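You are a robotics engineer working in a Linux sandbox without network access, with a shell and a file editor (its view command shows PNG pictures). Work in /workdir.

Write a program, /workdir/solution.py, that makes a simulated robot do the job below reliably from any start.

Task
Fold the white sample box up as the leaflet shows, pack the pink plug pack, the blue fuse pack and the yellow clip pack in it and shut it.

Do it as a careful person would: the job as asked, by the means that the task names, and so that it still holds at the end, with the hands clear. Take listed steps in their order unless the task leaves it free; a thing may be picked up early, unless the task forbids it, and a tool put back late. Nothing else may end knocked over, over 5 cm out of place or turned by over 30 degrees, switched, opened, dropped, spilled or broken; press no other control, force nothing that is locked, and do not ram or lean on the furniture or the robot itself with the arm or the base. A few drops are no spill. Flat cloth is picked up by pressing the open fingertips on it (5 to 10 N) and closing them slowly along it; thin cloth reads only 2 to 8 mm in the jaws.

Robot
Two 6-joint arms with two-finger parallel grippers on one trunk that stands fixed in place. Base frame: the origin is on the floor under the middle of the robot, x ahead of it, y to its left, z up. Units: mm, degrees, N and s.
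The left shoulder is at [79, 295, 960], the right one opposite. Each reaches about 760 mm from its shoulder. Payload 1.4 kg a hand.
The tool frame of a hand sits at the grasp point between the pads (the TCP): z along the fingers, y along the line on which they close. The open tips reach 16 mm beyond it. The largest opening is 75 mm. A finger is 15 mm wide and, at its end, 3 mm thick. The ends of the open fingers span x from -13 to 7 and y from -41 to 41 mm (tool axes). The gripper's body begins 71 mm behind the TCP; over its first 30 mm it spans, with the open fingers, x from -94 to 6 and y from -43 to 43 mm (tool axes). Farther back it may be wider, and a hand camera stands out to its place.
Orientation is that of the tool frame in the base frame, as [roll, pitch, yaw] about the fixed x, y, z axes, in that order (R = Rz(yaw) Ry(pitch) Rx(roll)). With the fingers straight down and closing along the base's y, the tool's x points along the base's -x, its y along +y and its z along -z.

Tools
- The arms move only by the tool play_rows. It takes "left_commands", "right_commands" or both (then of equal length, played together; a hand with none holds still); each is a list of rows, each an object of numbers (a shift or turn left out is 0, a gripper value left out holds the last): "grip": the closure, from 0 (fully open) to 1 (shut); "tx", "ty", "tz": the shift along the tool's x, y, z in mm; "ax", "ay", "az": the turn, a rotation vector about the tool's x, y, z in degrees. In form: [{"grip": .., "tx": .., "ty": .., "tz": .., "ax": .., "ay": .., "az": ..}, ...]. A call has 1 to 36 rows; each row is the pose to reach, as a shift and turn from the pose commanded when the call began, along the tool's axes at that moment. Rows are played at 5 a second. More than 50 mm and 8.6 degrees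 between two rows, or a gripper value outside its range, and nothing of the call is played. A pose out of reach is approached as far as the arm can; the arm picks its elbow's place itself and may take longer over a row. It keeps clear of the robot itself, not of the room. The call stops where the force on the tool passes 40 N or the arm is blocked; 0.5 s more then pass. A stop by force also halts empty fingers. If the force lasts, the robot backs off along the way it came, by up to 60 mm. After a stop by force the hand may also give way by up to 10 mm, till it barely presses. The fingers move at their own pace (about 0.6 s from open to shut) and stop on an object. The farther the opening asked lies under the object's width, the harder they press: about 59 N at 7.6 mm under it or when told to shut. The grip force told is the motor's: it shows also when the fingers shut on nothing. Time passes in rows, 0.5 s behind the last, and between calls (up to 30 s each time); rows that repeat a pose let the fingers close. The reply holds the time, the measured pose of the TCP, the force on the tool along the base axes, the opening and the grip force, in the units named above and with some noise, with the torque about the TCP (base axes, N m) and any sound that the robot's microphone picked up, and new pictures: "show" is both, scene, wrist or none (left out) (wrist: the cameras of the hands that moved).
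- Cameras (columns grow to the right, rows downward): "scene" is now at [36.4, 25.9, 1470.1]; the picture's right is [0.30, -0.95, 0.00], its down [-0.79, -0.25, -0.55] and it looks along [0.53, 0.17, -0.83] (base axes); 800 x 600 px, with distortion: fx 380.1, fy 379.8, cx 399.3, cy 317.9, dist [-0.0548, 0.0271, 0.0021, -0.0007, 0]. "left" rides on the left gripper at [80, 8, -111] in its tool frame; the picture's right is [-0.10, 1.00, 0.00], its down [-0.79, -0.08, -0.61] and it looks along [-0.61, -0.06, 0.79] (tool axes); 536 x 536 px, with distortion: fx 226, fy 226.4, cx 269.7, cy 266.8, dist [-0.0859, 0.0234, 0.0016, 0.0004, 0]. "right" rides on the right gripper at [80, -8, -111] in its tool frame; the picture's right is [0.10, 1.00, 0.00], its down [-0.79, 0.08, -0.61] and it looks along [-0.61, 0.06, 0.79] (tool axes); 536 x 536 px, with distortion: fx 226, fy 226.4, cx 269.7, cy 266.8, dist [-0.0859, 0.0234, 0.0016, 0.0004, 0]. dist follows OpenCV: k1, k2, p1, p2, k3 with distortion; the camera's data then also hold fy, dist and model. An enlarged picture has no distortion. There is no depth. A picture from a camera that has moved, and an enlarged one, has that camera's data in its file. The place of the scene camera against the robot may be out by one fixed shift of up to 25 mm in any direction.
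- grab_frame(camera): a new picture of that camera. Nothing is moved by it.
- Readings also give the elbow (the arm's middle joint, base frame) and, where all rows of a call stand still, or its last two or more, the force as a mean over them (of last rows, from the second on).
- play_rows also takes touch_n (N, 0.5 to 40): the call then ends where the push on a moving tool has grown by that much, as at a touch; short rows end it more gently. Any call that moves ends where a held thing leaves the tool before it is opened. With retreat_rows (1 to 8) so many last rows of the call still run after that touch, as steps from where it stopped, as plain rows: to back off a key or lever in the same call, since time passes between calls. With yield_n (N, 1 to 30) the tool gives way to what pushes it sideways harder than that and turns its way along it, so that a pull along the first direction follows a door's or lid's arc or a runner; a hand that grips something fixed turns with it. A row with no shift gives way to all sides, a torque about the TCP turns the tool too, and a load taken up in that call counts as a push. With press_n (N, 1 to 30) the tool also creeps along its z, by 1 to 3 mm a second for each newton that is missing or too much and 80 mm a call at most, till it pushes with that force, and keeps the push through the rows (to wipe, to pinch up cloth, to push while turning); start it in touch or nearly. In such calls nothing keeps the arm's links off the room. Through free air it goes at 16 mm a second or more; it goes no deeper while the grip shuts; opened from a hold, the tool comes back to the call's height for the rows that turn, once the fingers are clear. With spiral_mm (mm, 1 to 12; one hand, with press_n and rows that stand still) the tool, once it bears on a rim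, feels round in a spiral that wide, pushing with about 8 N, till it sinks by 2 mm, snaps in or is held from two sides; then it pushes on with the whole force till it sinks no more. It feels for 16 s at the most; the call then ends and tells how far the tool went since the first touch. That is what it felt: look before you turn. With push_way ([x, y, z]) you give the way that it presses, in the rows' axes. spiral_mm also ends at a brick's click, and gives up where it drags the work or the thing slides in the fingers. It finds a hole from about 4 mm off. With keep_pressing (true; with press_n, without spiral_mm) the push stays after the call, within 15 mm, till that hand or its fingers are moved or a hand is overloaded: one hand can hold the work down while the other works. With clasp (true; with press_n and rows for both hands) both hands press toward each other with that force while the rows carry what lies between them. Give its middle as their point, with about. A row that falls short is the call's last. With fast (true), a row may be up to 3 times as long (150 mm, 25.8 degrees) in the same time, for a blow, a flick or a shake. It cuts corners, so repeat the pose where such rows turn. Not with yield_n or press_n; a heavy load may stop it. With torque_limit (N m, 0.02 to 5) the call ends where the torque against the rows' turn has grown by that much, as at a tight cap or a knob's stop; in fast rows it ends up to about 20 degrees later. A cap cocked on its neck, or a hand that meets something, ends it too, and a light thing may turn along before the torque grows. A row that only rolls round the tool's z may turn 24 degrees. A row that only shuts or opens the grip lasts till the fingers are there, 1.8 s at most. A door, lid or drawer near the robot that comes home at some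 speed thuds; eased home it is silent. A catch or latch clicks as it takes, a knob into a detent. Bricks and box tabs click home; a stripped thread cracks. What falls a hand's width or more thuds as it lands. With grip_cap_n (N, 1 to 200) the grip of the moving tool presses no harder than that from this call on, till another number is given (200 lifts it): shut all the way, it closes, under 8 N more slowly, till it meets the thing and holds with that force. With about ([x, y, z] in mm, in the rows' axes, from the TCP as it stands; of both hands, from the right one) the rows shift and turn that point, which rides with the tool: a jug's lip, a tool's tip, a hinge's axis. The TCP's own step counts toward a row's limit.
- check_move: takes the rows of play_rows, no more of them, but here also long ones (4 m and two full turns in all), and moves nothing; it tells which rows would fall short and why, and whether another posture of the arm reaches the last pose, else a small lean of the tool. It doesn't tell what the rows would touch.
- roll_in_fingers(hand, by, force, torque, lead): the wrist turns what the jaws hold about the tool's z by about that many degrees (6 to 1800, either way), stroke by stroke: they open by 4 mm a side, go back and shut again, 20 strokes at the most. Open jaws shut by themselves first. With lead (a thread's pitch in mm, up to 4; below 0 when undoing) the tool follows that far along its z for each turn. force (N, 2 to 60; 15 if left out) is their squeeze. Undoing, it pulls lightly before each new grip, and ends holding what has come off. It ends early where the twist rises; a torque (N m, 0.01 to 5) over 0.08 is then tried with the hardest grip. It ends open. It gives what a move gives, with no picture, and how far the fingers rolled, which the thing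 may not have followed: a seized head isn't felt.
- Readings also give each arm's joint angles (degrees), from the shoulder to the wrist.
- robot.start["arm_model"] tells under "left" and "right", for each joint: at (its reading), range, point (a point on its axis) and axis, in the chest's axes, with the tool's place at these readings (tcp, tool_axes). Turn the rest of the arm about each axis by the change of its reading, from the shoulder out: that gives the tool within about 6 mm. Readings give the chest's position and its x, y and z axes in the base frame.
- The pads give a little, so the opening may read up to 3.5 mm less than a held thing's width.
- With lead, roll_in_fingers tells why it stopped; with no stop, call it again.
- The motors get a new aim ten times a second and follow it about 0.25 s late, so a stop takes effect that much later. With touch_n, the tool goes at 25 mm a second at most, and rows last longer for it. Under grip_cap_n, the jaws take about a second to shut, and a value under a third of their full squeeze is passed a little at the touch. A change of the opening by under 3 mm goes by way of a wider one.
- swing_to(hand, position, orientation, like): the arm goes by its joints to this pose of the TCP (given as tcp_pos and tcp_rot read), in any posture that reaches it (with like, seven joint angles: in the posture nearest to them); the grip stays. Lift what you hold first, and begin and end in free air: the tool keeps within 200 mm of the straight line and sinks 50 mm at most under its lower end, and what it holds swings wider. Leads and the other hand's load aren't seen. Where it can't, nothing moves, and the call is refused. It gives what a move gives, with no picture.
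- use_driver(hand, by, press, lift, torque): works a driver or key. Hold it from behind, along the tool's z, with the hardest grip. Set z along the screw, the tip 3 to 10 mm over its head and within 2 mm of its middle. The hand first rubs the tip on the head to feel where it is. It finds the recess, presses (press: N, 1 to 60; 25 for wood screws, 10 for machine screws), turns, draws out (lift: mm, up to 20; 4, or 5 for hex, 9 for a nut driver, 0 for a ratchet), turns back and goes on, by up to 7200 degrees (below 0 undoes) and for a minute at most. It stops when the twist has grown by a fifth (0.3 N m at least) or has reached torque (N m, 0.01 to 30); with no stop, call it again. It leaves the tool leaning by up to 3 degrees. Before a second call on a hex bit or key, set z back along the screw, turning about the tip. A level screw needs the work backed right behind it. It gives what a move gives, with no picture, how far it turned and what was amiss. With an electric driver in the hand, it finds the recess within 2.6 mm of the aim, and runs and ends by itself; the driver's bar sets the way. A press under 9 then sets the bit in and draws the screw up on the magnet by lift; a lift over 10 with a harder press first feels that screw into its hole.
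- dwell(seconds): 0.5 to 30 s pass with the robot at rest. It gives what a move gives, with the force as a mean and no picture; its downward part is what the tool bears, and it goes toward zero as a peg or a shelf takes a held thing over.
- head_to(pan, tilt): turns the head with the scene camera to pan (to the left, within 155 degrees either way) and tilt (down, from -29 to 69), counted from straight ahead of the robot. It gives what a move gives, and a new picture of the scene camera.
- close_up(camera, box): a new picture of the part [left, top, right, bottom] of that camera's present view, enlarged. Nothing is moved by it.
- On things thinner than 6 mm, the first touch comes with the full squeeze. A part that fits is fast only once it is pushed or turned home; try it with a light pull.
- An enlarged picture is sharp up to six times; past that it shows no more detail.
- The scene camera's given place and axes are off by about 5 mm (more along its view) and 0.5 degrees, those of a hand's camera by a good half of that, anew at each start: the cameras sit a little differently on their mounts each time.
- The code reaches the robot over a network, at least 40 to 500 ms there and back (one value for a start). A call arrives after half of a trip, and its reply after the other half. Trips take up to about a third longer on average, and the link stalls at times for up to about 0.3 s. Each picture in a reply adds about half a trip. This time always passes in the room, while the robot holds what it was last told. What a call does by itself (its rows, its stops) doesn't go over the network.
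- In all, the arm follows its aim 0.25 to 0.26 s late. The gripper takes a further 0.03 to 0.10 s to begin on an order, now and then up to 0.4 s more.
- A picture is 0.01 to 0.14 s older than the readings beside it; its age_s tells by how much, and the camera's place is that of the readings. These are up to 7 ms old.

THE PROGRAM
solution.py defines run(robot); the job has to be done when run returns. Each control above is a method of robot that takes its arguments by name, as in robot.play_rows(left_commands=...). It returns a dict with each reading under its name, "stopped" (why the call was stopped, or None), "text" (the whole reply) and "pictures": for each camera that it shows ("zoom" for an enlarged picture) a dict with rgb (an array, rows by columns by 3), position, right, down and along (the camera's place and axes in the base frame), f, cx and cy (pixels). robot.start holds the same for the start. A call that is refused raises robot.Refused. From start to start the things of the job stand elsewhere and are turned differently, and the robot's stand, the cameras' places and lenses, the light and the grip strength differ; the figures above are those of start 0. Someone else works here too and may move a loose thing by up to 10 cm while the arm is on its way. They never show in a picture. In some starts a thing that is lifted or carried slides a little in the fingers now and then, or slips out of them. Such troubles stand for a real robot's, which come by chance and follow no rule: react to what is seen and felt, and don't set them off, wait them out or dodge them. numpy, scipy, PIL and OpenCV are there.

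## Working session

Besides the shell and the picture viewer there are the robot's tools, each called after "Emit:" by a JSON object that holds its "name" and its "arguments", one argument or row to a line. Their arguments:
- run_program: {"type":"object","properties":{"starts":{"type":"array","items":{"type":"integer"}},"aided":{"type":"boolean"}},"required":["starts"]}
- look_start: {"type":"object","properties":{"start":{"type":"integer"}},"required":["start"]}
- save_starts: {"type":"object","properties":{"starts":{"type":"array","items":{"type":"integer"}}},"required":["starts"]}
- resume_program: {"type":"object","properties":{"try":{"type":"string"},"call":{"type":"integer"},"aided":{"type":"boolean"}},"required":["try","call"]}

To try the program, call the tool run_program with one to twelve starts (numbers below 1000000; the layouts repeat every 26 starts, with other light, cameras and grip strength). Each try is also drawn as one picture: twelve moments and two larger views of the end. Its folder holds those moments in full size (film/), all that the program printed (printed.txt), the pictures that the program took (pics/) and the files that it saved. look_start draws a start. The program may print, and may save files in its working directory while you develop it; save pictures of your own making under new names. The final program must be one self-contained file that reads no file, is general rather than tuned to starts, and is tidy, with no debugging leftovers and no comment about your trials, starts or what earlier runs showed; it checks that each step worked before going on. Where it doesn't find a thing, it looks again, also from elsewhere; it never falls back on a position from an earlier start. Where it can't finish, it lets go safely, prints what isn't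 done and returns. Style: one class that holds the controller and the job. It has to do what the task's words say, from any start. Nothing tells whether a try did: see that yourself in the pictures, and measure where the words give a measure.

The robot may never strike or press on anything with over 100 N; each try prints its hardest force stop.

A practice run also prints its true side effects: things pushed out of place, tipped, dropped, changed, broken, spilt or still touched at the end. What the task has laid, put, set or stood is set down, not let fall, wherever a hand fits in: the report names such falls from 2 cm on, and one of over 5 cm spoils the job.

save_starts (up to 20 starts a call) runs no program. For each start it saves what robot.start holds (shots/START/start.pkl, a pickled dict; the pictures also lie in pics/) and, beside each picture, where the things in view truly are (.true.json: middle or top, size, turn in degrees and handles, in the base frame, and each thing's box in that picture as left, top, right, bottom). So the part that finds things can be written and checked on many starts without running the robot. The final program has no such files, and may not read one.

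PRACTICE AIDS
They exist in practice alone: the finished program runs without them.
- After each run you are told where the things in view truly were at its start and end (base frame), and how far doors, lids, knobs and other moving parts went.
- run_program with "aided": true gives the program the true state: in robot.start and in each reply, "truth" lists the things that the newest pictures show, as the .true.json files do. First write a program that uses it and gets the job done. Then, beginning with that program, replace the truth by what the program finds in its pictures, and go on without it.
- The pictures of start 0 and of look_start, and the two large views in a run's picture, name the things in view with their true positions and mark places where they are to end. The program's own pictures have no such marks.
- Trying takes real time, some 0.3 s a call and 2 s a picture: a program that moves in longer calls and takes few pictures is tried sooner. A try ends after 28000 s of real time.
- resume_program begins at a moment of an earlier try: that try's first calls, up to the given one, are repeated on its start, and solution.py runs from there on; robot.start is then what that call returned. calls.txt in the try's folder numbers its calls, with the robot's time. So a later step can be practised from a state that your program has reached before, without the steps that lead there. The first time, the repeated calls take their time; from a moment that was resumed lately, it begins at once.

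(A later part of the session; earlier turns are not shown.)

```bash
cd /workdir; cat src/00_head.py src/10_arm.py
```

```text
"""Fold the white sample box, pack the three packs in it and shut it.

Frames: "base" is the robot's; "table" lies in the table top where the flat blank was first seen; "box" rides
on the underside of the box's floor, with y toward the lid and z up. Units are mm, degrees and N.
"""
from functools import cache
from itertools import product

import cv2
import numpy as np
from numpy.linalg import inv, norm
from scipy.ndimage import map_coordinates
from scipy.optimize import least_squares
from scipy.spatial.transform import Rotation

HANDS = ("left", "right")

# The arm's links, and its joints' ranges from the shoulder to the wrist.
SHOULDER_OUT, UPPER_ARM, FOREARM, ELBOW_BEND, WRIST_LINK = 20.0, 264.0, 252.2, 13.76, 74.0
WRIST_TO_TCP = np.array([44.0, 0.0, 166.3])
JOINT_LOW = np.array([-140.0, -88.0, 26.0, -88.0, -88.0, -118.0])
JOINT_HIGH = np.array([140.0, 118.0, 175.0, 88.0, 88.0, 118.0])
JOINT_STIFFNESS = np.array([70.0, 70.0, 45.0, 12.5, 10.5, 10.5])  # N m / rad
JOINT_LAG = np.array([0.16, 0.32, 0.28, 0.24, 0.3, 0.27])  # by which friction keeps a joint short of its aim
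MOST_GIVE = 102.0  # a call that ends with the hand much farther than this from its aim counts as blocked
PASSING_GIVE = 160.0
MOST_ROWS = 36
ELBOW_STEPS = (9.0, 18.0)  # a row's most for a stretched and for a bent elbow; faster, its friction reads as a force
DOWN = np.diag([-1.0, 1.0, -1.0])
TRUNK_FRONT, TRUNK_TOP = 168.0, 875.0
LEAFLET_LEAN = 28.0
FULL_OPENING = 75.0
TIP = 16.0  # how far the fingertips reach beyond the TCP
FINGER_BACK = (-22.0, 0.0, 0.0)  # a point between the fingers' slanted backs

# The blank: each panel's parent, a point on its crease, the crease's axis, and its outline when flat.
CARD = 3.0
CREASE_MOMENT = 1.55  # N mm that bend one mm of crease
PANELS = {
    "floor": (None, (0, 0), (1, 0), [(-71.5, -61.5), (71.5, -61.5), (71.5, 61.5), (-71.5, 61.5)]),
    "front": ("floor", (0, -61.5), (-1, 0), [(-72.8, -61.5), (-72.8, -104.6), (72.8, -104.6), (72.8, -61.5)]),
    "rim": ("front", (0, -104.6), (-1, 0), [(-68.7, -104.6), (-68.7, -111.3), (68.7, -111.3), (68.7, -104.6)]),
    "inner": ("rim", (0, -111.3), (-1, 0),
              [(-68.7, -111.3), (-66, -151.1), (-56.7, -151.1), (-54.7, -154), (-23.7, -154), (-21.7, -151.1),
               (21.7, -151.1), (23.7, -154), (54.7, -154), (56.7, -151.1), (66, -151.1), (68.7, -111.3)]),
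    "back": ("floor", (0, 61.5), (1, 0), [(71.5, 61.5), (71.5, 104.7), (-71.5, 104.7), (-71.5, 61.5)]),
    "lid": ("back", (0, 104.7), (1, 0), [(67, 104.7), (67, 217.6), (-67, 217.6), (-67, 104.7)]),
    "flap": ("lid", (0, 217.6), (1, 0), [(62.3, 217.6), (50.7, 252), (-50.7, 252), (-62.3, 217.6)]),
}
for _side, _s in (("far", 1), ("near", -1)):
    for _name, _parent, _point, _axis, _outline in (
            ("side", "floor", (71.5, 0), (0, -1), [(71.5, -58.2), (114.5, -58.2), (114.5, 58.2), (71.5, 58.2)]),
            ("front ear", _side + " side", (94, -58.2), (-1, 0),
             [(75.6, -58.2), (75.6, -113), (103, -113), (112.6, -93), (112.6, -58.2)]),
            ("back ear", _side + " side", (94, 58.2), (1, 0),
             [(112.6, 58.2), (112.6, 88), (103, 108.4), (75.6, 108.4), (75.6, 58.2)]),
            ("wing", "lid", (67, 161), (0, -1),
             [(67, 111), (74, 112.7), (80, 116.8), (87, 123.7), (94, 134.7), (102, 149), (102, 197.2), (67, 210.2)])):
        PANELS[_side + " " + _name] = (_parent, (_s * _point[0], _point[1]), (_axis[0], _s * _axis[1]),
                                       [(_s * x, y) for x, y in _outline][::_s])
SLOTS = [[(x, -56.5), (x, -52), (x + 37, -52), (x + 37, -56.5)] for x in (-57.5, 20.5)]

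# The packs: each one's size, and two mixes of red, green and blue that are both large for its colour alone.
PACKS = {"pink plug pack": ((62, 36, 19), [(2, -2, 0), (0, -5, 6)]),
         "blue fuse pack": ((50, 30, 18), [(-1, 0, 1), (0, -2, 2)]),
         "yellow clip pack": ((55, 40, 19), [(0, 0.8, -0.8), (-2, 3, 0)])}
# Where they go in the box, each with its turn; mirrored will do as well. They have to leave room for the wings and flap.
BERTHS = {"pink plug pack": (25, 23, 0), "blue fuse pack": (26, -23, 0), "yellow clip pack": (-36, 3, 90)}
STOWAGE = [(-63.5, -48), (63.5, -48), (63.5, 56), (-63.5, 56)]
CROWDED_BEYOND, CROWD_HEIGHT = 320.0, 75.0  # this far before the blank's floor, other things stand among the packs
CORNERS = np.array(list(product((-1, 1), repeat=3)))

# How light things look; two that are only one step apart may look alike.
CUT, BACKGROUND, STEEP, LEVEL = range(4)

# Pinching a panel: its width and the places along its crease that suit; the forces down, inward and of the grip.
PINCHES = {"near side": (43, (0, 22, -22, 45, -45)), "far side": (43, (0, 22, -22, 45, -45)),
           "near wing": (35, (-10, 3, -27)), "far wing": (35, (10, -3, 27)),
           "flap": (34.4, (0, 20, -20, 38, -38)), "rim": (46.5, (0,))}
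PINCH_PUSH, PINCH_PULL, PINCH_GRIP = 22.0, 10.0, 15.0
TILTS = (0, 15, -15, 30, -30)
EAR_SWEEPS = (146.0, 138.0)  # of the back and of the front ears

# Strokes across a crease: the inner fingertip's place (outward, up), the inward roll, the opening, the push (inward,
# down), how near the hand has to come, and how many seconds it stays.
LOOSELY = 99.0


def by_outer_tip(out, up, roll, opening, *others):
    return out - opening * np.cos(np.radians(roll)), up - opening * np.sin(np.radians(roll)), roll, opening, *others


def by_flap(back, rise, flap, off, opening, *others):
    """A row with the outer fingertip some way off the flap, at some angles of the back wall, the lid's rise and the flap."""
    tip = np.exp(1j * np.radians([90, back, 180 - rise, 180 - rise + flap])) @ [1.5, 43.2, 112.9, 21.5 - (1.5 + off) * 1j]
    return by_outer_tip(-123 - tip.real, tip.imag, rise - 65, opening, *others)


# The front wall: getting under its flat end, or around its bent one; tucking that into the box; locking it.
WEDGE = [(106, 25, -45, 0, 0, 0, LOOSELY, 0), (101, 3, -45, 0, 0, 0, 3, 0), (80, 2, -45, 0, 1, 0, 4, 0),
         (69, 14, -45, 0, 4, -1.5, 6, 0), (58, 35, -42, 0, 3, -1.5, 8, 0), (46, 50, -38, 0, 2, -1.5, 8, 0),
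         (31, 61, -34, 10, 2, -1, 8, 0), (14, 68, -29, 20, 2, 0, 8, 0), (-2, 69, -24, 25, 2, 1, 6, 0),
         (-16, 66, -22, 25, 2, 2.5, 4, 0), (-18, 56, -22, 25, 2, 8, LOOSELY, 0)]
FORK = [by_outer_tip(*row) for row in (
    (85, 50, -48, 20, 0, 0, LOOSELY, 0), (58, 20, -50, 20, 0, 0, 3, 0), (40, 27, -50, 20, 2, 0, 6, 0),
    (25, 33, -50, 20, 3, -1, 7, 0), (14, 35, -50, 20, 4, -1, 7, 0), (5, 35, -48, 30, 5, 0, 4, 0),
    (3.5, 33, -40, 34, 5, 1, 3, 0), (3.5, 35, -28, 30.5, 3, 7, LOOSELY, 0))]
TUCK = [by_outer_tip(*row) for row in (
    (4, 39, -20, 25, 2, 8, LOOSELY, 1), (3.5, 34, -17, 25, 3, 8, LOOSELY, 2), (3.5, 31, -12, 28, 3, 8, LOOSELY, 3),
    (3.5, 26, 0, 28, 2, 6, LOOSELY, 2), (3.5, 12, 0, 28, 1, 2, LOOSELY, 1), (2.5, 10, 0, 18, 1, 2, LOOSELY, 0.6),
    (2, 10, 0, 13, 1, 2, LOOSELY, 0.6), (-3, 10, 0, 0, 0, 2, LOOSELY, 2), (10, 12, 0, 30, 0, 0, LOOSELY, 0.6),
    (10, 60, 0, 30, 0, 0, LOOSELY, 0))]
PRESS_RIM = [(-3.8, 58, 0, 0, 0, 0, 1.5, 0), (-3.8, 50, 0, 0, 0, 0, 1.5, 0), (-3.8, 46, 0, 0, 0, 2, LOOSELY, 0),
             (-3.8, 46, 0, 0, 0, 10, LOOSELY, 0.4), (-3.8, 46, 0, 0, 0, 22, LOOSELY, 1), (-3.8, 60, 0, 0, 0, 0, LOOSELY, 0)]

# The lid. The right hand tips the box by its front wall, keeps it from sliding, and then takes the lid's corner
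# between its fingertips to fold the flap in. The left hand gets under the lid, turns it over, and then backs the box.
TIP_BOX = [(-17, 62, 0, 27, 0, 0, LOOSELY, 0), (-17, 52, 0, 27, 0, 0, 2.5, 0), (-17, 27, 0, 27, 0, 0, 3, 0),
           (-3.3, 27, 0, 0, 0, 0, LOOSELY, 1), (3.4, 31, -14, 0, 0, -1.5, LOOSELY, 0)]
HOLD_BOX = [(-3.3, 27, 0, 0, 0, 0, 2, 0), (-3.3, 27, 0, 0, 0, 8, LOOSELY, 0)]
STOP_FRONT = [by_outer_tip(*row) for row in (
    (-3.3, 27, 0, 0, 1, 0, LOOSELY, 0), (3, 27, 0, 24, 0.5, 0, LOOSELY, 0.6), (2, 40, -5, 28, 0.5, 0, LOOSELY, 0),
    (2, 38, -25, 40, 0.5, 0, LOOSELY, 0), (3, 35, -45, 40, 0.5, 0, LOOSELY, 0), (4, 34, -48, 0, 0.5, 0, LOOSELY, 0.6))]
TURN_LID = [(188, 44, -45, 0, 0, 0, LOOSELY, 0), (180, 10, -45, 0, 0, 0, 4, 0), (130, 14, -45, 0, 0, 0, 9, 0),
            (122, 45, -45, 0, 0, -1.5, 9, 0), (104, 80, -45, 0, 1, -1, 9, 0), (80, 104, -43, 0, 1, -1, 9, 0),
            (54, 119, -40, 0, 1.5, 0, 9, 0), (6, 131, -40, 0, 1.5, 0, 9, 0), (-28, 127, -42, 0, 2, 1, 6, 0),
            (-54, 113, -34, 0, 1.5, 1.5, 9, 0), (-70, 92, -28, 0, 1, 2, 2.5, 0)]
STOP_BACK = [(-62, 112, -28, 0, 0, 0, LOOSELY, 0), (30, 100, -12, 0, 0, 0, LOOSELY, 0), (30, 8, -8, 0, 0, 0, 3, 0),
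             (12, 4, -8, 0, 0, 0, 2, 0), (12, -2, -8, 0, 0, 3, LOOSELY, 0), (12, 0, -8, 0, 0, 15, LOOSELY, 0)]
TAKE_FLAP = [(24, 45, -48, 0, 0, 0, LOOSELY, 0), (30, 105, -45, 0, 0, 0, LOOSELY, 0), by_flap(91, 32, 58, 22, 34, 0, 0, LOOSELY, 0),
             by_flap(91, 32, 58, 9, 34, 0, 0, 2, 0), by_flap(91, 32, 64, 0, 34, 1.3, 2.2, LOOSELY, 0)]
FOLD_FLAP = [by_flap(89, 31, 74, 0, 34, 2.2, 2.5, 3, 0), by_flap(86, 28, 87, 0, 30.5, 3.2, 2.6, 3, 0),
             by_flap(86, 25, 98, 0, 27, 4, 2.6, 2.5, 0), by_flap(86, 21, 107, 0, 27, 4.8, 2.4, 2, 0),
             by_flap(86, 17, 107, 0, 27, 4.8, 2.2, 2.5, 0), by_flap(86, 13.5, 104, 0, 27, 4.2, 2, LOOSELY, 0)]
PRESS_LID = [by_outer_tip(*row) for row in (
    (-9, 48, -38, 30.5, 1, 2, LOOSELY, 0), (-4.5, 47, -25, 34, 0, 2.5, 3, 0), (-4, 46.5, -10, 34, 0, 4, LOOSELY, 0),
    (-4, 46, 2.5, 34, 0, 9, LOOSELY, 3), (-4, 46, 2.5, 34, 0, 0, LOOSELY, 0), (-4, 75, 0, 34, 0, 0, LOOSELY, 0))]

# Who works at which crease and which way round; the rows and the spots on the table that a step needs room for.
AT_FRONT, AT_BACK = ("right", "front", 1), ("left", "back", -1)
STRADDLES = {"front": ({AT_FRONT: [WEDGE[1], WEDGE[8], FORK[1], TUCK[4], PRESS_RIM[0]]},
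                       [(0, -140, 5), (0, -165, 5), (0, -182, 20), (0, 25, 0)]),
             "lid": ({AT_FRONT: [TIP_BOX[0], TAKE_FLAP[1], TAKE_FLAP[2], FOLD_FLAP[-1], PRESS_LID[-1]],
                      AT_BACK: [TURN_LID[0], TURN_LID[7], TURN_LID[-1], STOP_BACK[1], STOP_BACK[-1]]}, [(0, 75, 0)])}


class Stuck(Exception):
    """A step that could not be done."""


class Astray(Stuck):
    """An attempt that was broken off; it may be made again after a new look."""


def other(hand):
    return HANDS[hand == "left"]


def turn(axis, angles):
    """The rotation about x, y or z by an angle, or by each of many."""
    k, angles = "xyz".index(axis), np.radians(angles)
    i, j = (k + 1) % 3, (k + 2) % 3
    matrix = np.zeros(np.shape(angles) + (3, 3))
    matrix[..., k, k], matrix[..., i, i], matrix[..., j, j] = 1.0, np.cos(angles), np.cos(angles)
    matrix[..., j, i], matrix[..., i, j] = np.sin(angles), -np.sin(angles)
    return matrix


def pose(position=(0, 0, 0), rotation=np.eye(3)):
    position, rotation = np.asarray(position, float), np.asarray(rotation, float)
    matrix = np.zeros(np.broadcast_shapes(position.shape[:-1], rotation.shape[:-2]) + (4, 4))
    matrix[..., :3, :3], matrix[..., :3, 3], matrix[..., 3, 3] = rotation, position, 1.0
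    return matrix


def from_step(step):
    """The pose of a shift and a rotation vector."""
    step = np.array(step, float)
    return pose(step[..., :3], Rotation.from_rotvec(step[..., 3:], degrees=True).as_matrix())


def to_step(matrix):
    return np.concatenate([matrix[..., :3, 3], Rotation.from_matrix(matrix[..., :3, :3]).as_rotvec(degrees=True)], -1)


def placed(points, rotation, point_in_tool):
    """The tool poses that bring a point of the tool to given points."""
    return pose(np.asarray(points, float) - (rotation @ np.asarray(point_in_tool, float)[..., None])[..., 0], rotation)


def apply(matrix, points):
    return np.asarray(points, float) @ matrix[:3, :3].T + matrix[:3, 3]


def unit(vectors):
    vectors = np.asarray(vectors, float)
    return vectors / np.maximum(norm(vectors, axis=-1, keepdims=True), 1e-9)


def moved_by(matrices, points):
    """Some points, as each of many poses moves them."""
    return np.asarray(points, float) @ np.swapaxes(matrices[..., :3, :3], -1, -2) + matrices[..., None, :3, 3]


def borders(outline):
    """The lines (a, b, c) around an outline's convex hull, with ax + by + c below zero inside."""
    corners = cv2.convexHull(np.float32(outline)[:, :2].copy())[:, 0].astype(float)
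    normals = unit(np.roll(corners, -1, 0) - corners)[:, ::-1] * [1, -1]
    return np.c_[normals, -(corners * normals).sum(1)]


def outside(outline, points):
    """How far points lie outside an outline's convex hull, seen from above."""
    lines = borders(outline)
    return (points[..., :2] @ lines[:, :2].T + lines[:, 2]).max(-1)


def apart(one, other):
    """How unlike two poses are, with a degree weighed like a millimetre."""
    return norm(to_step(inv(one) @ other))


PARKED = {"left": pose([230, 430, 1000], turn("z", -35) @ DOWN), "right": pose([230, -430, 1000], turn("z", 42) @ DOWN)}


class BoxJob:
    """The controller and the job."""

    def __init__(self, robot):
        self.robot = robot
        self.reading = robot.start
        chest = np.array(robot.start["chest position"])
        self.shoulder = {h: chest + [*robot.start["arm_model"][h]["point"][0][:2], 0.0] for h in HANDS}
        self.command = {h: self.read_pose(h) for h in HANDS}
        self.aimed = {h: self.inverse(h, self.command[h]) for h in HANDS}
        self.lead = {h: np.zeros(6) for h in HANDS}
        self.sag = {h: np.zeros(6) for h in HANDS}
        self.opening = {h: FULL_OPENING for h in HANDS}
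        self.holder = None
        self.unsure = set()
        self.joint_error = {h: np.zeros(6) for h in HANDS}
        self.arm_base = {h: pose() for h in HANDS}
        self.mount = {h: inv(self.read_pose(h)) @ self.camera_pose(robot.start["pictures"][h]) for h in HANDS}
        self.mount_error = {h: np.zeros(6) for h in HANDS}
        self.sightings = {h: [] for h in HANDS}
        self.sighted_at = {}
        self.tip_rays = {}
        self.lens = dict(robot.start["pictures"])
        self.scene_base = pose()
        self.table = pose()
        self.box = pose()
        self.leaflet = pose()
        self.angle = dict.fromkeys(PANELS, 0.0)
        self.ground = self.box_points()
        self.packs = {}
        self.set_down = set()
        self.clicks = 0
        self.setbacks = 0

    # ---------------------------------------------------------------- the arms

    def read_pose(self, hand):
        roll, pitch, yaw = self.reading[hand + "_tcp_rot"]
        return pose(self.reading[hand + "_tcp_pos"], turn("z", yaw) @ turn("y", pitch) @ turn("x", roll))

    def forward(self, hand, joints):
        """The tool's pose in the base frame at these joint angles."""
        q = np.radians(joints)
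        upper, fore, wrist = q[..., 1], q[..., 1] + q[..., 2] - np.radians(ELBOW_BEND), q[..., 1:4].sum(-1)
        out = SHOULDER_OUT + UPPER_ARM * np.sin(upper) + FOREARM * np.sin(fore) + WRIST_LINK * np.sin(wrist)
        up = UPPER_ARM * np.cos(upper) + FOREARM * np.cos(fore) + WRIST_LINK * np.cos(wrist)
        rotation = (turn("z", joints[..., 0]) @ turn("y", np.degrees(wrist)) @ turn("x", joints[..., 4])
                    @ turn("z", joints[..., 5]))
        centre = self.shoulder[hand] + np.stack([out * np.cos(q[..., 0]), out * np.sin(q[..., 0]), up], -1)
        return pose(centre + rotation @ WRIST_TO_TCP, rotation)

    def inverse(self, hand, poses):
        """The joint angles for poses in the base frame; out of reach, the elbow leaves its range."""
        x, z = poses[..., :3, 0], poses[..., :3, 2]
        centre = poses[..., :3, 3] - poses[..., :3, :3] @ WRIST_TO_TCP - self.shoulder[hand]
        swing = np.arctan2(centre[..., 1], centre[..., 0])
        radial = np.stack([np.cos(swing), np.sin(swing), 0 * swing], -1)
        across = np.cross([0, 0, 1], radial)
        wrist = np.arctan2((z * radial).sum(-1), z[..., 2]) % (2 * np.pi)
        lean = -np.arcsin(np.clip((z * across).sum(-1), -1, 1))
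        unrolled = unit(np.cross(across, z))
        roll = np.arctan2((np.cross(unrolled, x) * z).sum(-1), (unrolled * x).sum(-1))
        out = (centre * radial).sum(-1) - SHOULDER_OUT - WRIST_LINK * np.sin(wrist)
        up = centre[..., 2] - WRIST_LINK * np.cos(wrist)
        stretch = (out ** 2 + up ** 2 - UPPER_ARM ** 2 - FOREARM ** 2) / (2 * UPPER_ARM * FOREARM)
        bend = np.arccos(np.clip(stretch, -1, 1)) - np.arccosh(np.maximum(stretch, 1))
        upper = np.arctan2(out, up) - np.arctan2(FOREARM * np.sin(bend), UPPER_ARM + FOREARM * np.cos(bend))
        elbow = bend + np.radians(ELBOW_BEND)
        return np.degrees(np.stack([swing, upper, elbow, wrist - upper - elbow, lean, roll], -1))

    def true_pose(self, hand, read):
        """Where the tool truly is in the table frame when the motors read this pose."""
        return self.arm_base[hand] @ self.forward(hand, self.inverse(hand, read) + self.joint_error[hand])

    def joints_for(self, hand, poses):
        return self.inverse(hand, inv(self.arm_base[hand]) @ poses) - self.joint_error[hand]

    @staticmethod
    def within_range(joints, margin):
        """The nearest joint angles that the arm can take; an overstretched arm is drawn in along itself."""
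        joints = joints + np.maximum(JOINT_LOW[2] + margin - joints[..., 2:3], 0) * [0, -0.49, 1, -0.51, 0, 0]
        return np.clip(joints, JOINT_LOW + margin, JOINT_HIGH - margin)

    def where(self, hand):
        return self.true_pose(hand, self.read_pose(hand))

    def aim(self, hand):
        return self.arm_base[hand] @ self.forward(hand, self.aimed[hand] + self.joint_error[hand])

    def force(self, hand):
        """The force on the tool along the box's axes."""
        force = self.reading.get(hand + "_mean force") or self.reading[hand + "_wrist_force"]
        return (self.table @ self.box)[:3, :3].T @ force

    def pushing(self, hand, tools, forces, point_in_tool=(0, 0, TIP), most=MOST_GIVE):
        """The poses to ask for so that the soft arm stays at poses and pushes with forces, both in the box frame."""
        frame = inv(self.box) @ self.arm_base[hand]
        joints = self.inverse(hand, inv(frame) @ tools)
        nudged = frame @ self.forward(hand, joints[..., None, :] + np.vstack([np.zeros(6), np.eye(6)]) * 0.01)
        tips = nudged[..., :3, 3] + (nudged[..., :3, :3] * np.asarray(point_in_tool)[..., None, None, :]).sum(-1)
        levers = (tips[..., 1:, :] - tips[..., :1, :]) / 1000 / np.radians(0.01)
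        turns = (levers * np.asarray(forces, float)[..., None, :]).sum(-1) / JOINT_STIFFNESS
        give = 950 * norm((levers * turns[..., None]).sum(-2), axis=-1, keepdims=True)
        return frame @ self.forward(hand, joints + np.degrees(turns) / np.maximum(give / most, 1))

    @staticmethod
    def spread(start, poses, step, angle=7.0):
        """Poses along straight lines through the given ones, at most a row apart."""
        rows = []
        for goal in poses:
            whole = to_step(inv(start) @ goal)
            count = max(1, int(np.ceil(max(norm(whole[:3]) / step, norm(whole[3:]) / angle) - 0.05)))
            rows += list(start @ from_step(np.outer(np.arange(1, count + 1) / count, whole)))
            start = goal
        return rows

    def rows_for(self, hand, tools, step, openings):
        """The motor poses and grips of the rows that lead through poses in the box frame.

        The motors are asked for a little more than the aim, against sag and friction; the last aim and lead are
        returned too.
        """
        rows, grips, last, aimed, lead = [self.command[hand]], [], self.aim(hand), self.aimed[hand], self.lead[hand]
        for tool, width in zip(self.box @ np.array(tools), np.broadcast_to(openings, len(tools))):
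            for joints in self.within_range(self.joints_for(hand, np.array(self.spread(last, [tool], step))), 0.5):
                parts = 1 + int(abs(joints - aimed)[2] / np.interp(joints[2], (40, 80), ELBOW_STEPS))
                for change in [(joints - aimed) / parts] * parts:
                    aimed = aimed + change
                    lead = lead + (JOINT_LAG * np.sign(change) - self.sag[hand] - lead) * (1 - np.exp(-abs(change)))
                    rows += self.spread(rows[-1], [self.forward(hand, aimed + lead)], 47.0, 8.1)
            grips, last = grips + [1 - float(width) / FULL_OPENING] * (len(rows) - 1 - len(grips)), tool
        return rows[1:], grips, aimed, lead

    def move(self, hand, tools, step=30.0, opening=None, rest=0, **options):
        """Lead a hand through poses in the box frame, with one opening or one for each; False if it was stopped."""
        rows, grips, aimed, lead = self.rows_for(hand, list(tools) or [inv(self.box) @ self.aim(hand)], step,
                                                 self.opening[hand] if opening is None else opening)
        rows, grips = np.array(rows + rows[-1:] * rest), grips + grips[-1:] * rest
        self.opening[hand] = (1 - grips[-1]) * FULL_OPENING
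        for first in range(0, len(rows), MOST_ROWS):
            steps = to_step(inv(self.command[hand]) @ rows[first:first + MOST_ROWS]).tolist()
            commands = [dict(zip(("tx", "ty", "tz", "ax", "ay", "az"), s), grip=g) for s, g in zip(steps, grips[first:])]
            self.reading = self.robot.play_rows(**{hand + "_commands": commands}, **options)
            self.clicks += self.reading["text"].count("click")
            self.command[hand], self.aimed[hand], self.lead[hand] = rows[first:first + MOST_ROWS][-1], aimed, lead
            if self.reading["stopped"] or hand + " hand out of reach" in self.reading["text"]:
                self.commanded(hand, self.read_pose(hand))
                self.unsure.add(hand)
            if self.reading["stopped"]:
                return False
        return True

    def push(self, hand, *course, **options):
        """Move a hand, and break the attempt off if it is stopped."""
        if not self.move(hand, *course, **options):
            raise Astray("the %s hand was stopped" % hand)

    def wait(self, seconds):
        self.reading = self.robot.dwell(seconds=seconds)

    def commanded(self, hand, command):
        self.command[hand], self.lead[hand] = command, -self.sag[hand]
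        self.aimed[hand] = self.inverse(hand, command) + self.sag[hand]

    def swing(self, hand, goal):
        """Go by the joints to a pose in the base frame; False if the arm finds no way."""
        angles = Rotation.from_matrix(goal[:3, :3]).as_euler("xyz", degrees=True)
        try:
            self.reading = self.robot.swing_to(hand=hand, position=goal[:3, 3].tolist(), orientation=angles.tolist())
        except self.robot.Refused:
            return False
        self.commanded(hand, self.read_pose(hand) if self.reading["stopped"] else goal)
        self.unsure.discard(hand)
        return True

    def regain(self, hand):
        """After a stop it isn't known which pose the rows count from; set it anew, a little higher."""
        for _ in range(3):
            joints = self.within_range(self.inverse(hand, pose([0, 0, 10]) @ self.read_pose(hand)), 3)
            if self.swing(hand, self.forward(hand, joints)):
                return
            self.move(hand, [pose([0, 0, 30]) @ inv(self.box) @ self.where(hand)])

    def tip(self, hand):
        """Where the middle between a hand's fingertips is in the box frame."""
        return apply(inv(self.box) @ self.where(hand), (0, 0, TIP))

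    def settle(self, hand, within):
        """In free air, learn how the arm sags, and make up for what the fingertips are still off their aim."""
        for attempt in range(5):
            short = np.clip(self.aimed[hand] - self.inverse(hand, self.read_pose(hand)), -1, 1)
            off = norm(apply(inv(self.box) @ self.aim(hand), (0, 0, TIP)) - self.tip(hand))
            self.sag[hand] = self.sag[hand] - 0.25 * short * (attempt == 0 and hand not in self.unsure)
            if off < within:
                return
            if off > 20 or hand in self.unsure:
                raise Astray("the %s hand did not get to its place" % hand)
            self.lead[hand] = self.lead[hand] + 0.8 * short
            self.move(hand, [])
```

```bash
cd /workdir; cat src/15_room.py src/25_look.py src/30_hold.py
```

```text
    # ---------------------------------------------------------------- keeping clear

    @staticmethod
    def finger_balls(opening):
        """Balls (x, y, z, radius in the tool frame) that fill the two fingers."""
        balls = []
        for back in (1.4, 5, 10, 16, 23, 31, 40, 50, 61, 74):
            radius = np.interp(back, (0, 28, 55, 75), (1.35, 3.3, 8.5, 12))
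            edge = np.interp(back, (0, 61, 72), (-6, -66, -92))
            for x in np.linspace(7 - radius, edge + radius, 3 + int(back / 14)):
                balls += [(x, s * (opening / 2 + radius), 16 - back, radius) for s in (-1, 1)]
        return np.array(balls)

    def bulk(self, hand, tools, opening):
        """Centres and radii of balls that fill a hand and its forearm, for tool poses in the box frame."""
        balls = [(x, y, -86, 17) for x in (-79, -56, -32, -9) for y in (-28, 0, 28)]
        balls += [(-44, 0, -115, 31), (-44, 0, -140, 31), (-44, 0, -166, 36), (88, 9 if hand == "left" else -9, -122, 20)]
        balls = np.vstack([self.finger_balls(opening), balls, [(x, 0, -128, 11) for x in range(-5, 70, 17)]])
        centres = moved_by(tools, balls[:, :3])
        q = np.radians(self.inverse(hand, inv(self.arm_base[hand]) @ self.box @ tools))[..., None, :]
        upper, fore, wrist = q[..., 1], q[..., 1] + q[..., 2] - np.radians(ELBOW_BEND), q[..., 1:4].sum(-1)
        along, down, out, radii = np.array([(1, 1, 45, 36), (1, 0.5, 35, 32), (1, 0, 0, 46), (0.8, 0, 0, 46), (0.6, 0, 0, 48),
                                            (0.4, 0, 0, 52), (0.2, 0, 0, 60), (0, 0, 0, 70)]).T
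        reach = (SHOULDER_OUT + UPPER_ARM * np.sin(upper) + along * FOREARM * np.sin(fore)
                 + down * WRIST_LINK * np.sin(wrist) - out * np.cos(wrist))
        up = (UPPER_ARM * np.cos(upper) + along * FOREARM * np.cos(fore)
              + down * WRIST_LINK * np.cos(wrist) + out * np.sin(wrist))
        arm = self.shoulder[hand] + np.stack([reach * np.cos(q[..., 0]), reach * np.sin(q[..., 0]), up], -1)
        return np.concatenate([centres, apply(inv(self.box) @ self.arm_base[hand], arm)], -2), np.r_[balls[:, 3], radii]

    @staticmethod
    def gap(one, other):
        """The least distance between two sets of balls; the first may hold many poses."""
        (a, ra), (b, rb) = one, other
        squares = (a ** 2).sum(-1)[..., None] + (b ** 2).sum(-1) - 2 * a @ b.T
        return (np.sqrt(np.maximum(squares, 0)) - rb - ra[:, None]).min((-1, -2))

    def panel_pose(self, name, angles=None):
        """What takes a panel from the flat blank to its place in the box frame; the rim's two creases bend alike."""
        parent, point, axis, _ = PANELS[name]
        if parent is None:
            return pose()
        crease = pose([*point, CARD / 2], turn("z", np.degrees(np.arctan2(axis[1], axis[0]))))
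        angle = {**self.angle, **(angles or {})}["rim" if name == "inner" else name]
        return self.panel_pose(parent, angles) @ crease @ pose(rotation=turn("x", angle)) @ inv(crease)

    def box_points(self):
        """Points along the edges of all panels, in the box frame."""
        return np.vstack([apply(self.panel_pose(n), self.rim_points(tuple(p[3]), 8.0)[0]) for n, p in PANELS.items()])

    def pack_gap(self, points, names=PACKS):
        """How far points of the box frame are from the nearest of some packs."""
        gaps = [norm(np.maximum(abs(apply(inv(place) @ self.box, points)) - size / 2, 0), axis=-1)
                for name, (place, size) in self.packs.items() if name in names]
        return np.min(gaps + [np.full(points.shape[:-1], np.inf)], 0)

    def card_gap(self, bulk, names=PANELS, angles=None):
        """The least distance from a hand's balls to some panels."""
        gaps = []
        for name in names:
            local = apply(inv(self.panel_pose(name, angles)), bulk[0])
            gaps.append(np.hypot(np.maximum(outside(PANELS[name][3], local), 0), local[..., 2] - CARD / 2) - CARD / 2 - bulk[1])
        return np.min(gaps, (0, -1))

    def world_gap(self, bulk):
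        """The least distance from a hand's balls to the robot's trunk and to what stands around the box."""
        centres, radii = apply(self.box, bulk[0]), bulk[1]
        base = apply(self.table, centres)
        trunk = np.hypot(np.maximum(base[..., 0] - TRUNK_FRONT, 0), np.maximum(base[..., 2] - TRUNK_TOP, 0))
        clutter = np.interp(norm(centres[..., :2], axis=-1), (150, 160, 290, 300), (0, 20, 20, 65))
        above = np.where(radii > 10, centres[..., 2] - clutter, np.inf)
        behind = -apply(inv(self.leaflet @ pose(rotation=turn("y", LEAFLET_LEAN))), centres)[..., 0]
        return (np.min([trunk, above, behind], 0) - radii).min(-1)

    def other_gap(self, hand, bulk):
        """The least distance from a hand's balls to the other hand, as it stands and as it is aimed."""
        hand = other(hand)
        return np.min([self.gap(bulk, self.bulk(hand, inv(self.box) @ tool, self.opening[hand]))
                       for tool in (self.where(hand), self.aim(hand))], 0)

    def reach_room(self, hand, tools):
        """How much room the joints have at poses in the box frame, weighed like a distance."""
        joints = self.joints_for(hand, self.box @ tools)
        rooms, bend = 3 * np.minimum(joints - JOINT_LOW, JOINT_HIGH - joints), np.radians(joints[..., 2] - ELBOW_BEND)
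        rooms[..., 2] = (UPPER_ARM + FOREARM) / 8 * bend * abs(bend) - 10
        return rooms.min(-1)

    def hand_room(self, hand, tools, opening):
        """How much room a hand has at some poses, in its joints and among what stands around."""
        return np.minimum(self.reach_room(hand, tools) - 3, self.world_gap(self.bulk(hand, tools, opening)))

    def travel(self, hand, goal, opening, within=2.5):
        """Go up, over the box and the other hand, and down to a pose in the box frame."""
        if self.holder == hand:
            self.let_up(hand)
        if hand in self.unsure or norm((self.aim(hand) - self.where(hand))[:3, 3]) > 12:
            self.regain(hand)
        start, frame = inv(self.box) @ self.aim(hand), inv(self.box) @ self.arm_base[hand]
        parked = self.inverse(hand, PARKED[hand]) + self.joint_error[hand]
        ways, height = [], max(self.box_points()[:, 2].max(), 20) + 55
        for detour in (0.0, 0.3, 0.6, 1.0):
            ends = [pose([0, 0, max(0, height - p[2, 3])]) @ p for p in (start, goal)]
            a, b = self.within_range(self.inverse(hand, inv(frame) @ ends), 2)
            t = np.linspace(0, 1, 2 + int((abs(a - b).max() + detour * abs(a - parked).max()) / 14))[:, None]
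            way = frame @ self.forward(hand, a + (b - a) * t + 4 * t * (1 - t) * detour * (parked - (a + b) / 2))
            bulk = self.bulk(hand, way, max(opening, self.opening[hand]))
            gaps = np.min([self.world_gap(bulk), self.other_gap(hand, bulk) - 10, self.card_gap(bulk)], 0)
            ways.append((min(gaps.min(), gaps[0] - 2, gaps[-1] - 2, 15), -detour, list(way)))
        way = max(ways, key=lambda w: w[:2])[2] + [goal]
        self.push(hand, way, 40.0, [self.opening[hand]] + [opening] * (len(way) - 1))
        self.settle(hand, within)

    def park(self, hand):
        if norm(self.command[hand][:3, 3] - PARKED[hand][:3, 3]) > 30:
            self.travel(hand, inv(self.box) @ self.true_pose(hand, PARKED[hand]), self.opening[hand], np.inf)

    def clear_hands(self):
        """Let go of whatever is gripped and park both hands, the holding one last."""
        for hand in sorted(HANDS, key=lambda h: h == self.holder) * 3:
            width = self.reading[hand + "_gripper_width"]
            try:
                if width > self.opening[hand] + 2:
                    self.move(hand, [], opening=min(width + 12, FULL_OPENING), rest=3)
                self.park(hand)
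            except (Astray, self.robot.Refused) as why:
                print("Parking again:", why)

    # ---------------------------------------------------------------- seeing the box as it is folded

    @staticmethod
    @cache
    def slab(name):
        """The planes that bound a panel, and which of them are white: all but the cut edges."""
        planes = np.insert(borders(PANELS[name][3]), 2, 0, 1)
        creases = [(*p[1], 0, 1) for n, p in PANELS.items() if name in (n, p[0])]
        white = abs(planes @ np.transpose(creases)).min(1) < 0.1
        return np.vstack([planes, (0, 0, 1, -CARD), (0, 0, -1, 0)]), np.r_[white, True, True]

    def shade(self, eye, points, frames):
        """What the rays from an eye through some points meet first: cut edge, background, steep or level face."""
        rays, nearest, shades = points - eye, np.full(len(points), np.inf), np.full(len(points), BACKGROUND)
        for name, frame in frames.items():
            planes, white = self.slab(name)
            planes = planes @ inv(frame)
            rate = planes[:, :3] @ rays.T + 1e-9
            far = -(planes @ [*eye, 1])[:, None] / rate
            enter = np.where(rate < 0, far, -np.inf)
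            hit = enter.max(0) < np.minimum(np.where(rate > 0, far, np.inf).min(0), nearest)
            kinds = np.where(white, np.where(planes[:, 2] > 0.75, LEVEL, STEEP), CUT)
            nearest[hit], shades[hit] = enter.max(0)[hit], kinds[enter[:, hit].argmax(0)]
        return shades

    def box_edges(self, view, span, angles=None, names=PANELS):
        """Pairs of points in the box frame, some pixels to the light and to the dark side of the edges in view."""
        picture, camera = view
        eye, pairs = apply(inv(self.box), camera[:3, 3]), []
        frames = {n: self.panel_pose(n, angles) for n in PANELS}
        for name, height in product(names, (0, CARD)):
            points, normals = self.rim_points(tuple(PANELS[name][3]), 2.5 + span / 2)
            points, along = apply(frames[name], points + [0, 0, height]), np.cross([0, 0, 1], normals) @ frames[name][:3, :3].T
            across = unit(np.cross(along, points - eye)) * norm(points - eye, axis=1)[:, None] * span / picture["f"]
            pairs.append(np.stack([points + across, points - across], 1))
        pairs = np.vstack(pairs)
        pixels = self.project(picture, camera, apply(self.box, pairs[:, 0]))
        seen = ((pixels > 0) & (pixels < picture["rgb"].shape[1::-1])).all(1) & ~self.behind_own_hand(picture, pixels)
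        pairs = pairs[seen]
        close = 0.52 * pairs + 0.48 * pairs[:, ::-1]
        steps = self.shade(eye, np.reshape([pairs, close], (-1, 3)), frames).reshape(2, -1, 2) @ [1, -1]
        return np.vstack([pairs[steps.min(0) > 1], pairs[steps.max(0) < -1, ::-1]])

    @staticmethod
    def balanced(picture):
        """A picture's colours, with the white card at 1."""
        rgb = np.asarray(picture["rgb"], np.float32)
        return rgb / rgb[rgb.min(2) >= np.percentile(rgb.min(2), 94)].mean(0)

    def agreement(self, view, span, pairs):
        """From -1 to 1, how clearly a picture is light at the first and dark at the second point of each pair."""
        picture, camera = view
        if span not in picture:
            colours = self.balanced(picture)
            grey = np.maximum(1.8 * colours.min(2) - 0.8 * colours.max(2), 0)
            picture[span] = np.log(cv2.GaussianBlur(grey, (0, 0), 0.2 + span / 3) + 0.3)
        levels = self.sample(picture[span], self.project(picture, inv(self.box) @ camera, pairs))
        return np.tanh((levels[..., 0] - levels[..., 1]) / 0.4)

    def fit_box(self, view, reach, names=PANELS, spans=(8, 4, 2, 1.5, 1.5)):
        """The shift of the box on the table, within some reach, that suits a picture best, and how well it suits."""
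        best, step = np.zeros(3), min(reach, 6.0)
        for span in spans:
            pairs = self.box_edges(view, span, names=names)[::1 + int(reach / 40)]
            if len(pairs) < 10:
                return pose(), 0.0
            places = step * np.arange(-int(reach / step), int(reach / step) + 1)
            tries = best + [[(x, y, a) for x, y in product(places, places)] for a in places[abs(places) < 100]]
            shifts = pose(tries * [1, 1, 0], turn("z", 0.4 * tries[..., 2]))
            scores = np.array([self.agreement(view, span, moved_by(s[:, None], pairs)).mean(1) for s in shifts])
            k = np.unravel_index((scores - 0.015 * np.log1p(norm(tries, axis=-1))).argmax(), scores.shape)
            best, reach, step = tries[k], step, step / 2.2
        return shifts[k], scores[k]

    def fit_angles(self, views, span, choices):
        """Set some panels to those of some angles that suit some pictures best."""
        def merit(angles):
            seen = sum((self.agreement(v, span, self.box_edges(v, span, angles)) - 0.25).sum() for v in views)
            return seen - 0.02 * sum(abs(a - self.angle[n]) for n, a in angles.items())

        self.angle.update(max((dict(zip(choices, angles)) for angles in product(*choices.values())), key=merit))

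    @staticmethod
    def rides_on(name, panels):
        return name is not None and (name in panels or BoxJob.rides_on(PANELS[name][0], panels))

    def spot_box(self, camera, names, reach=24):
        """An enlarged view of the box and how far the box seems shifted in it; None if it isn't seen within some reach."""
        view = self.enlarge(np.vstack([apply(self.box, self.box_points()) + c * (reach - 9, reach - 9, 0) for c in CORNERS]), camera)
        shift, score = self.fit_box(view, reach, names)
        return (view, shift) if score > 0.5 else None

    def read_angles(self, views, panel, *carrier):
        """See how far a panel is folded, and maybe one that it rides on: first one by one, and if in doubt together."""
        def refine(name, reach):
            self.fit_angles(views, 2.5, {name: np.arange(-6, 127, 3) if reach is None else self.angle[name] + np.r_[-reach:reach + 1:3]})
            self.fit_angles(views, 1.5, {name: self.angle[name] + np.linspace(-3, 3, 9)})

        for name, reach in [(n, 21) for n in carrier] + [(panel, None)] + [(n, 6) for c in carrier for n in (c, panel)]:
            refine(name, reach)
        if carrier and self.clearness(views, [panel, *carrier]) < 0.55:
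            self.fit_angles(views, 3, {n: np.arange(0, 105, 4) for n in (panel, *carrier)})
            for name in (*carrier, panel):
                refine(name, 3)

    def clearness(self, views, panels):
        """How clearly some pictures show the edges of some panels, and of those that ride on them."""
        names = [n for n in PANELS if self.rides_on(n, panels)]
        return np.concatenate([[0]] + [self.agreement(v, 1.5, self.box_edges(v, 1.5, names=names)) for v in views]).mean()

    def look(self, *panels):
        """Park the hands, and see where the box is and, from two sides, how far some of its panels are folded."""
        self.clear_hands()
        steady = [n for n in PANELS if not self.rides_on(n, panels)]
        looks = (self.spot_box(camera, steady, reach) for camera in ("scene", *HANDS) for reach in (24, 132))
        ahead = next(filter(None, looks), None)
        if ahead is None:
            raise Stuck("the box was lost from sight")
        self.box = self.box @ ahead[1]
        if panels:
            views, aside = [ahead[0]], self.spot_box(HANDS[PANELS[panels[0]][1][1] < 0], steady)
            if aside:
                (picture, camera), shift = aside
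                views.append((picture, self.box @ inv(self.box @ shift) @ camera))
            self.read_angles(views, *panels)

    def approach(self, hand, goal, opening):
        """Travel to a pose at the box, and make sure that nobody has moved the box meanwhile."""
        self.travel(hand, goal, opening)
        shift, score = self.fit_box(self.hand_view(hand), 3, spans=(3, 2, 1.5))
        if score < 0.5 or apart(goal, shift @ goal) > 6:
            before = self.box
            self.look()
            if apart(before, self.box) > 3:
                raise Astray("the box has moved")
            self.travel(hand, goal, opening)

    def attempt(self, act, panels):
        """Act as far as it goes, and look at some panels."""
        try:
            act()
        except (Astray, self.robot.Refused) as why:
            print("Broke an attempt off:", why)
        self.look(*panels)

    def repeat(self, act, panels, done, tries, failure):
        """Make attempts till a step is done."""
        setbacks = 0
        for _ in range(tries):
            if done():
                return
            self.setbacks, before = setbacks, dict(self.angle)
            self.attempt(act, panels)
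            setbacks += not panels or self.angle[panels[0]] < before[panels[0]] + 6
        if failure and not done():
            raise Stuck(failure)

    def whims(self, count):
        """Numbers to add to the merits of some plans, so that another plan is chosen after a setback."""
        return np.random.default_rng(self.setbacks).uniform(0, 5 * self.setbacks, count)

    # ---------------------------------------------------------------- holding the box down

    @staticmethod
    def merged(*bulks):
        """One set of balls out of several, each of which may hold many poses."""
        return (np.vstack([c.reshape(-1, 3) for c, _ in bulks]),
                np.concatenate([np.broadcast_to(r, c.shape[:-1]).ravel() for c, r in bulks]))

    def raised(self, angles=None):
        """The panels that do not lie flat."""
        return [n for n in PANELS if self.panel_pose(n, angles)[2, 2] < 0.99]

    def plan_hold(self, hand, spots, force, work, stages):
        """The best pose in which shut fingers press on one of some spots, and how much room it has.

        It keeps clear of the balls that the working hand sweeps, and of the panels at each of some stages.
        """
        spot, way, lean, spin = (a.ravel() for a in np.meshgrid(
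            range(len(spots)), np.arange(0, 360, 15), np.arange(10, 59, 8), np.arange(0, 360, 30)))
        rotations = turn("z", way) @ turn("y", lean) @ turn("z", spin) @ DOWN
        corners = np.c_[np.clip(-40 * rotations[:, 2, :2], (-6, -2.7), (7, 2.7)), np.full(len(spot), TIP)]
        tools = placed(np.array([[*s, CARD] for s in spots])[spot], rotations, corners)
        aims = self.pushing(hand, tools, [0, 0, -force])
        room = np.minimum(self.reach_room(hand, tools), self.reach_room(hand, aims) + 12)
        cost = 0.12 * lean + 1.0 * spot + self.whims(len(spot))
        best = (-np.inf, -np.inf, None)
        for k in np.argsort(cost - np.minimum(room, 25)):
            if min(room[k], 25) - cost[k] <= best[0]:
                break
            bulk = self.bulk(hand, tools[k], 0)
            least = min(25, room[k], self.world_gap(bulk) + 5, self.gap(bulk, work) - 12)
            if least - cost[k] > best[0]:
                least = min(least, self.gap(self.bulk(hand, aims[k], 0), work) - 10,
                            *(self.card_gap(bulk, self.raised(s), s) + 15 for s in stages if self.raised(s)))
            if least - cost[k] > best[0]:
                best = (least - cost[k], least, tools[k])
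        return best[1:]

    def hold_for(self, strokes, spots, force, stages):
        """Choose one of some strokes, and press the box down with the other hand, clear of it.

        A stroke is its merit, its hand, and that hand's poses, aims and openings.
        """
        best, tried = (-np.inf, None, None), []
        for stroke in strokes:
            merit, hand, tools, aims, openings = stroke[:5]
            if merit <= best[0] or len(tried) == 8:
                break
            if any(h == hand and norm(to_step(inv(t) @ tools[0])[3:]) < 35 for h, t in tried):
                continue
            tried.append((hand, tools[0]))
            some = np.linspace(0, len(tools) - 1, 5).round().astype(int)
            work = self.merged(*[self.bulk(hand, np.array([tools[k], aims[k], pose([0, 0, 45]) @ tools[k]]), openings[k])
                                 for k in some])
            room, hold = self.plan_hold(other(hand), spots, force, work, stages)
            if room > 5 and merit + min(room - 18, 0) > best[0]:
                best = (merit + min(room - 18, 0), stroke[1:], hold)
        _, stroke, hold = best
        if stroke is None:
            raise Astray("there is no room for both hands at the box")
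        holder = other(stroke[0])
        self.approach(holder, pose([0, 0, 14]) @ hold, 0)
        self.move(holder, [pose([0, 0, -4]) @ hold, self.pushing(holder, hold, [0, 0, -force])], 10.0)
        self.holder = holder
        return stroke

    def let_up(self, hand):
        """Take the load off the holding hand and lift it a little."""
        tool, self.holder = inv(self.box) @ self.where(hand), None
        self.move(hand, [tool, pose([0, 0, 18]) @ tool], 14.0)
```

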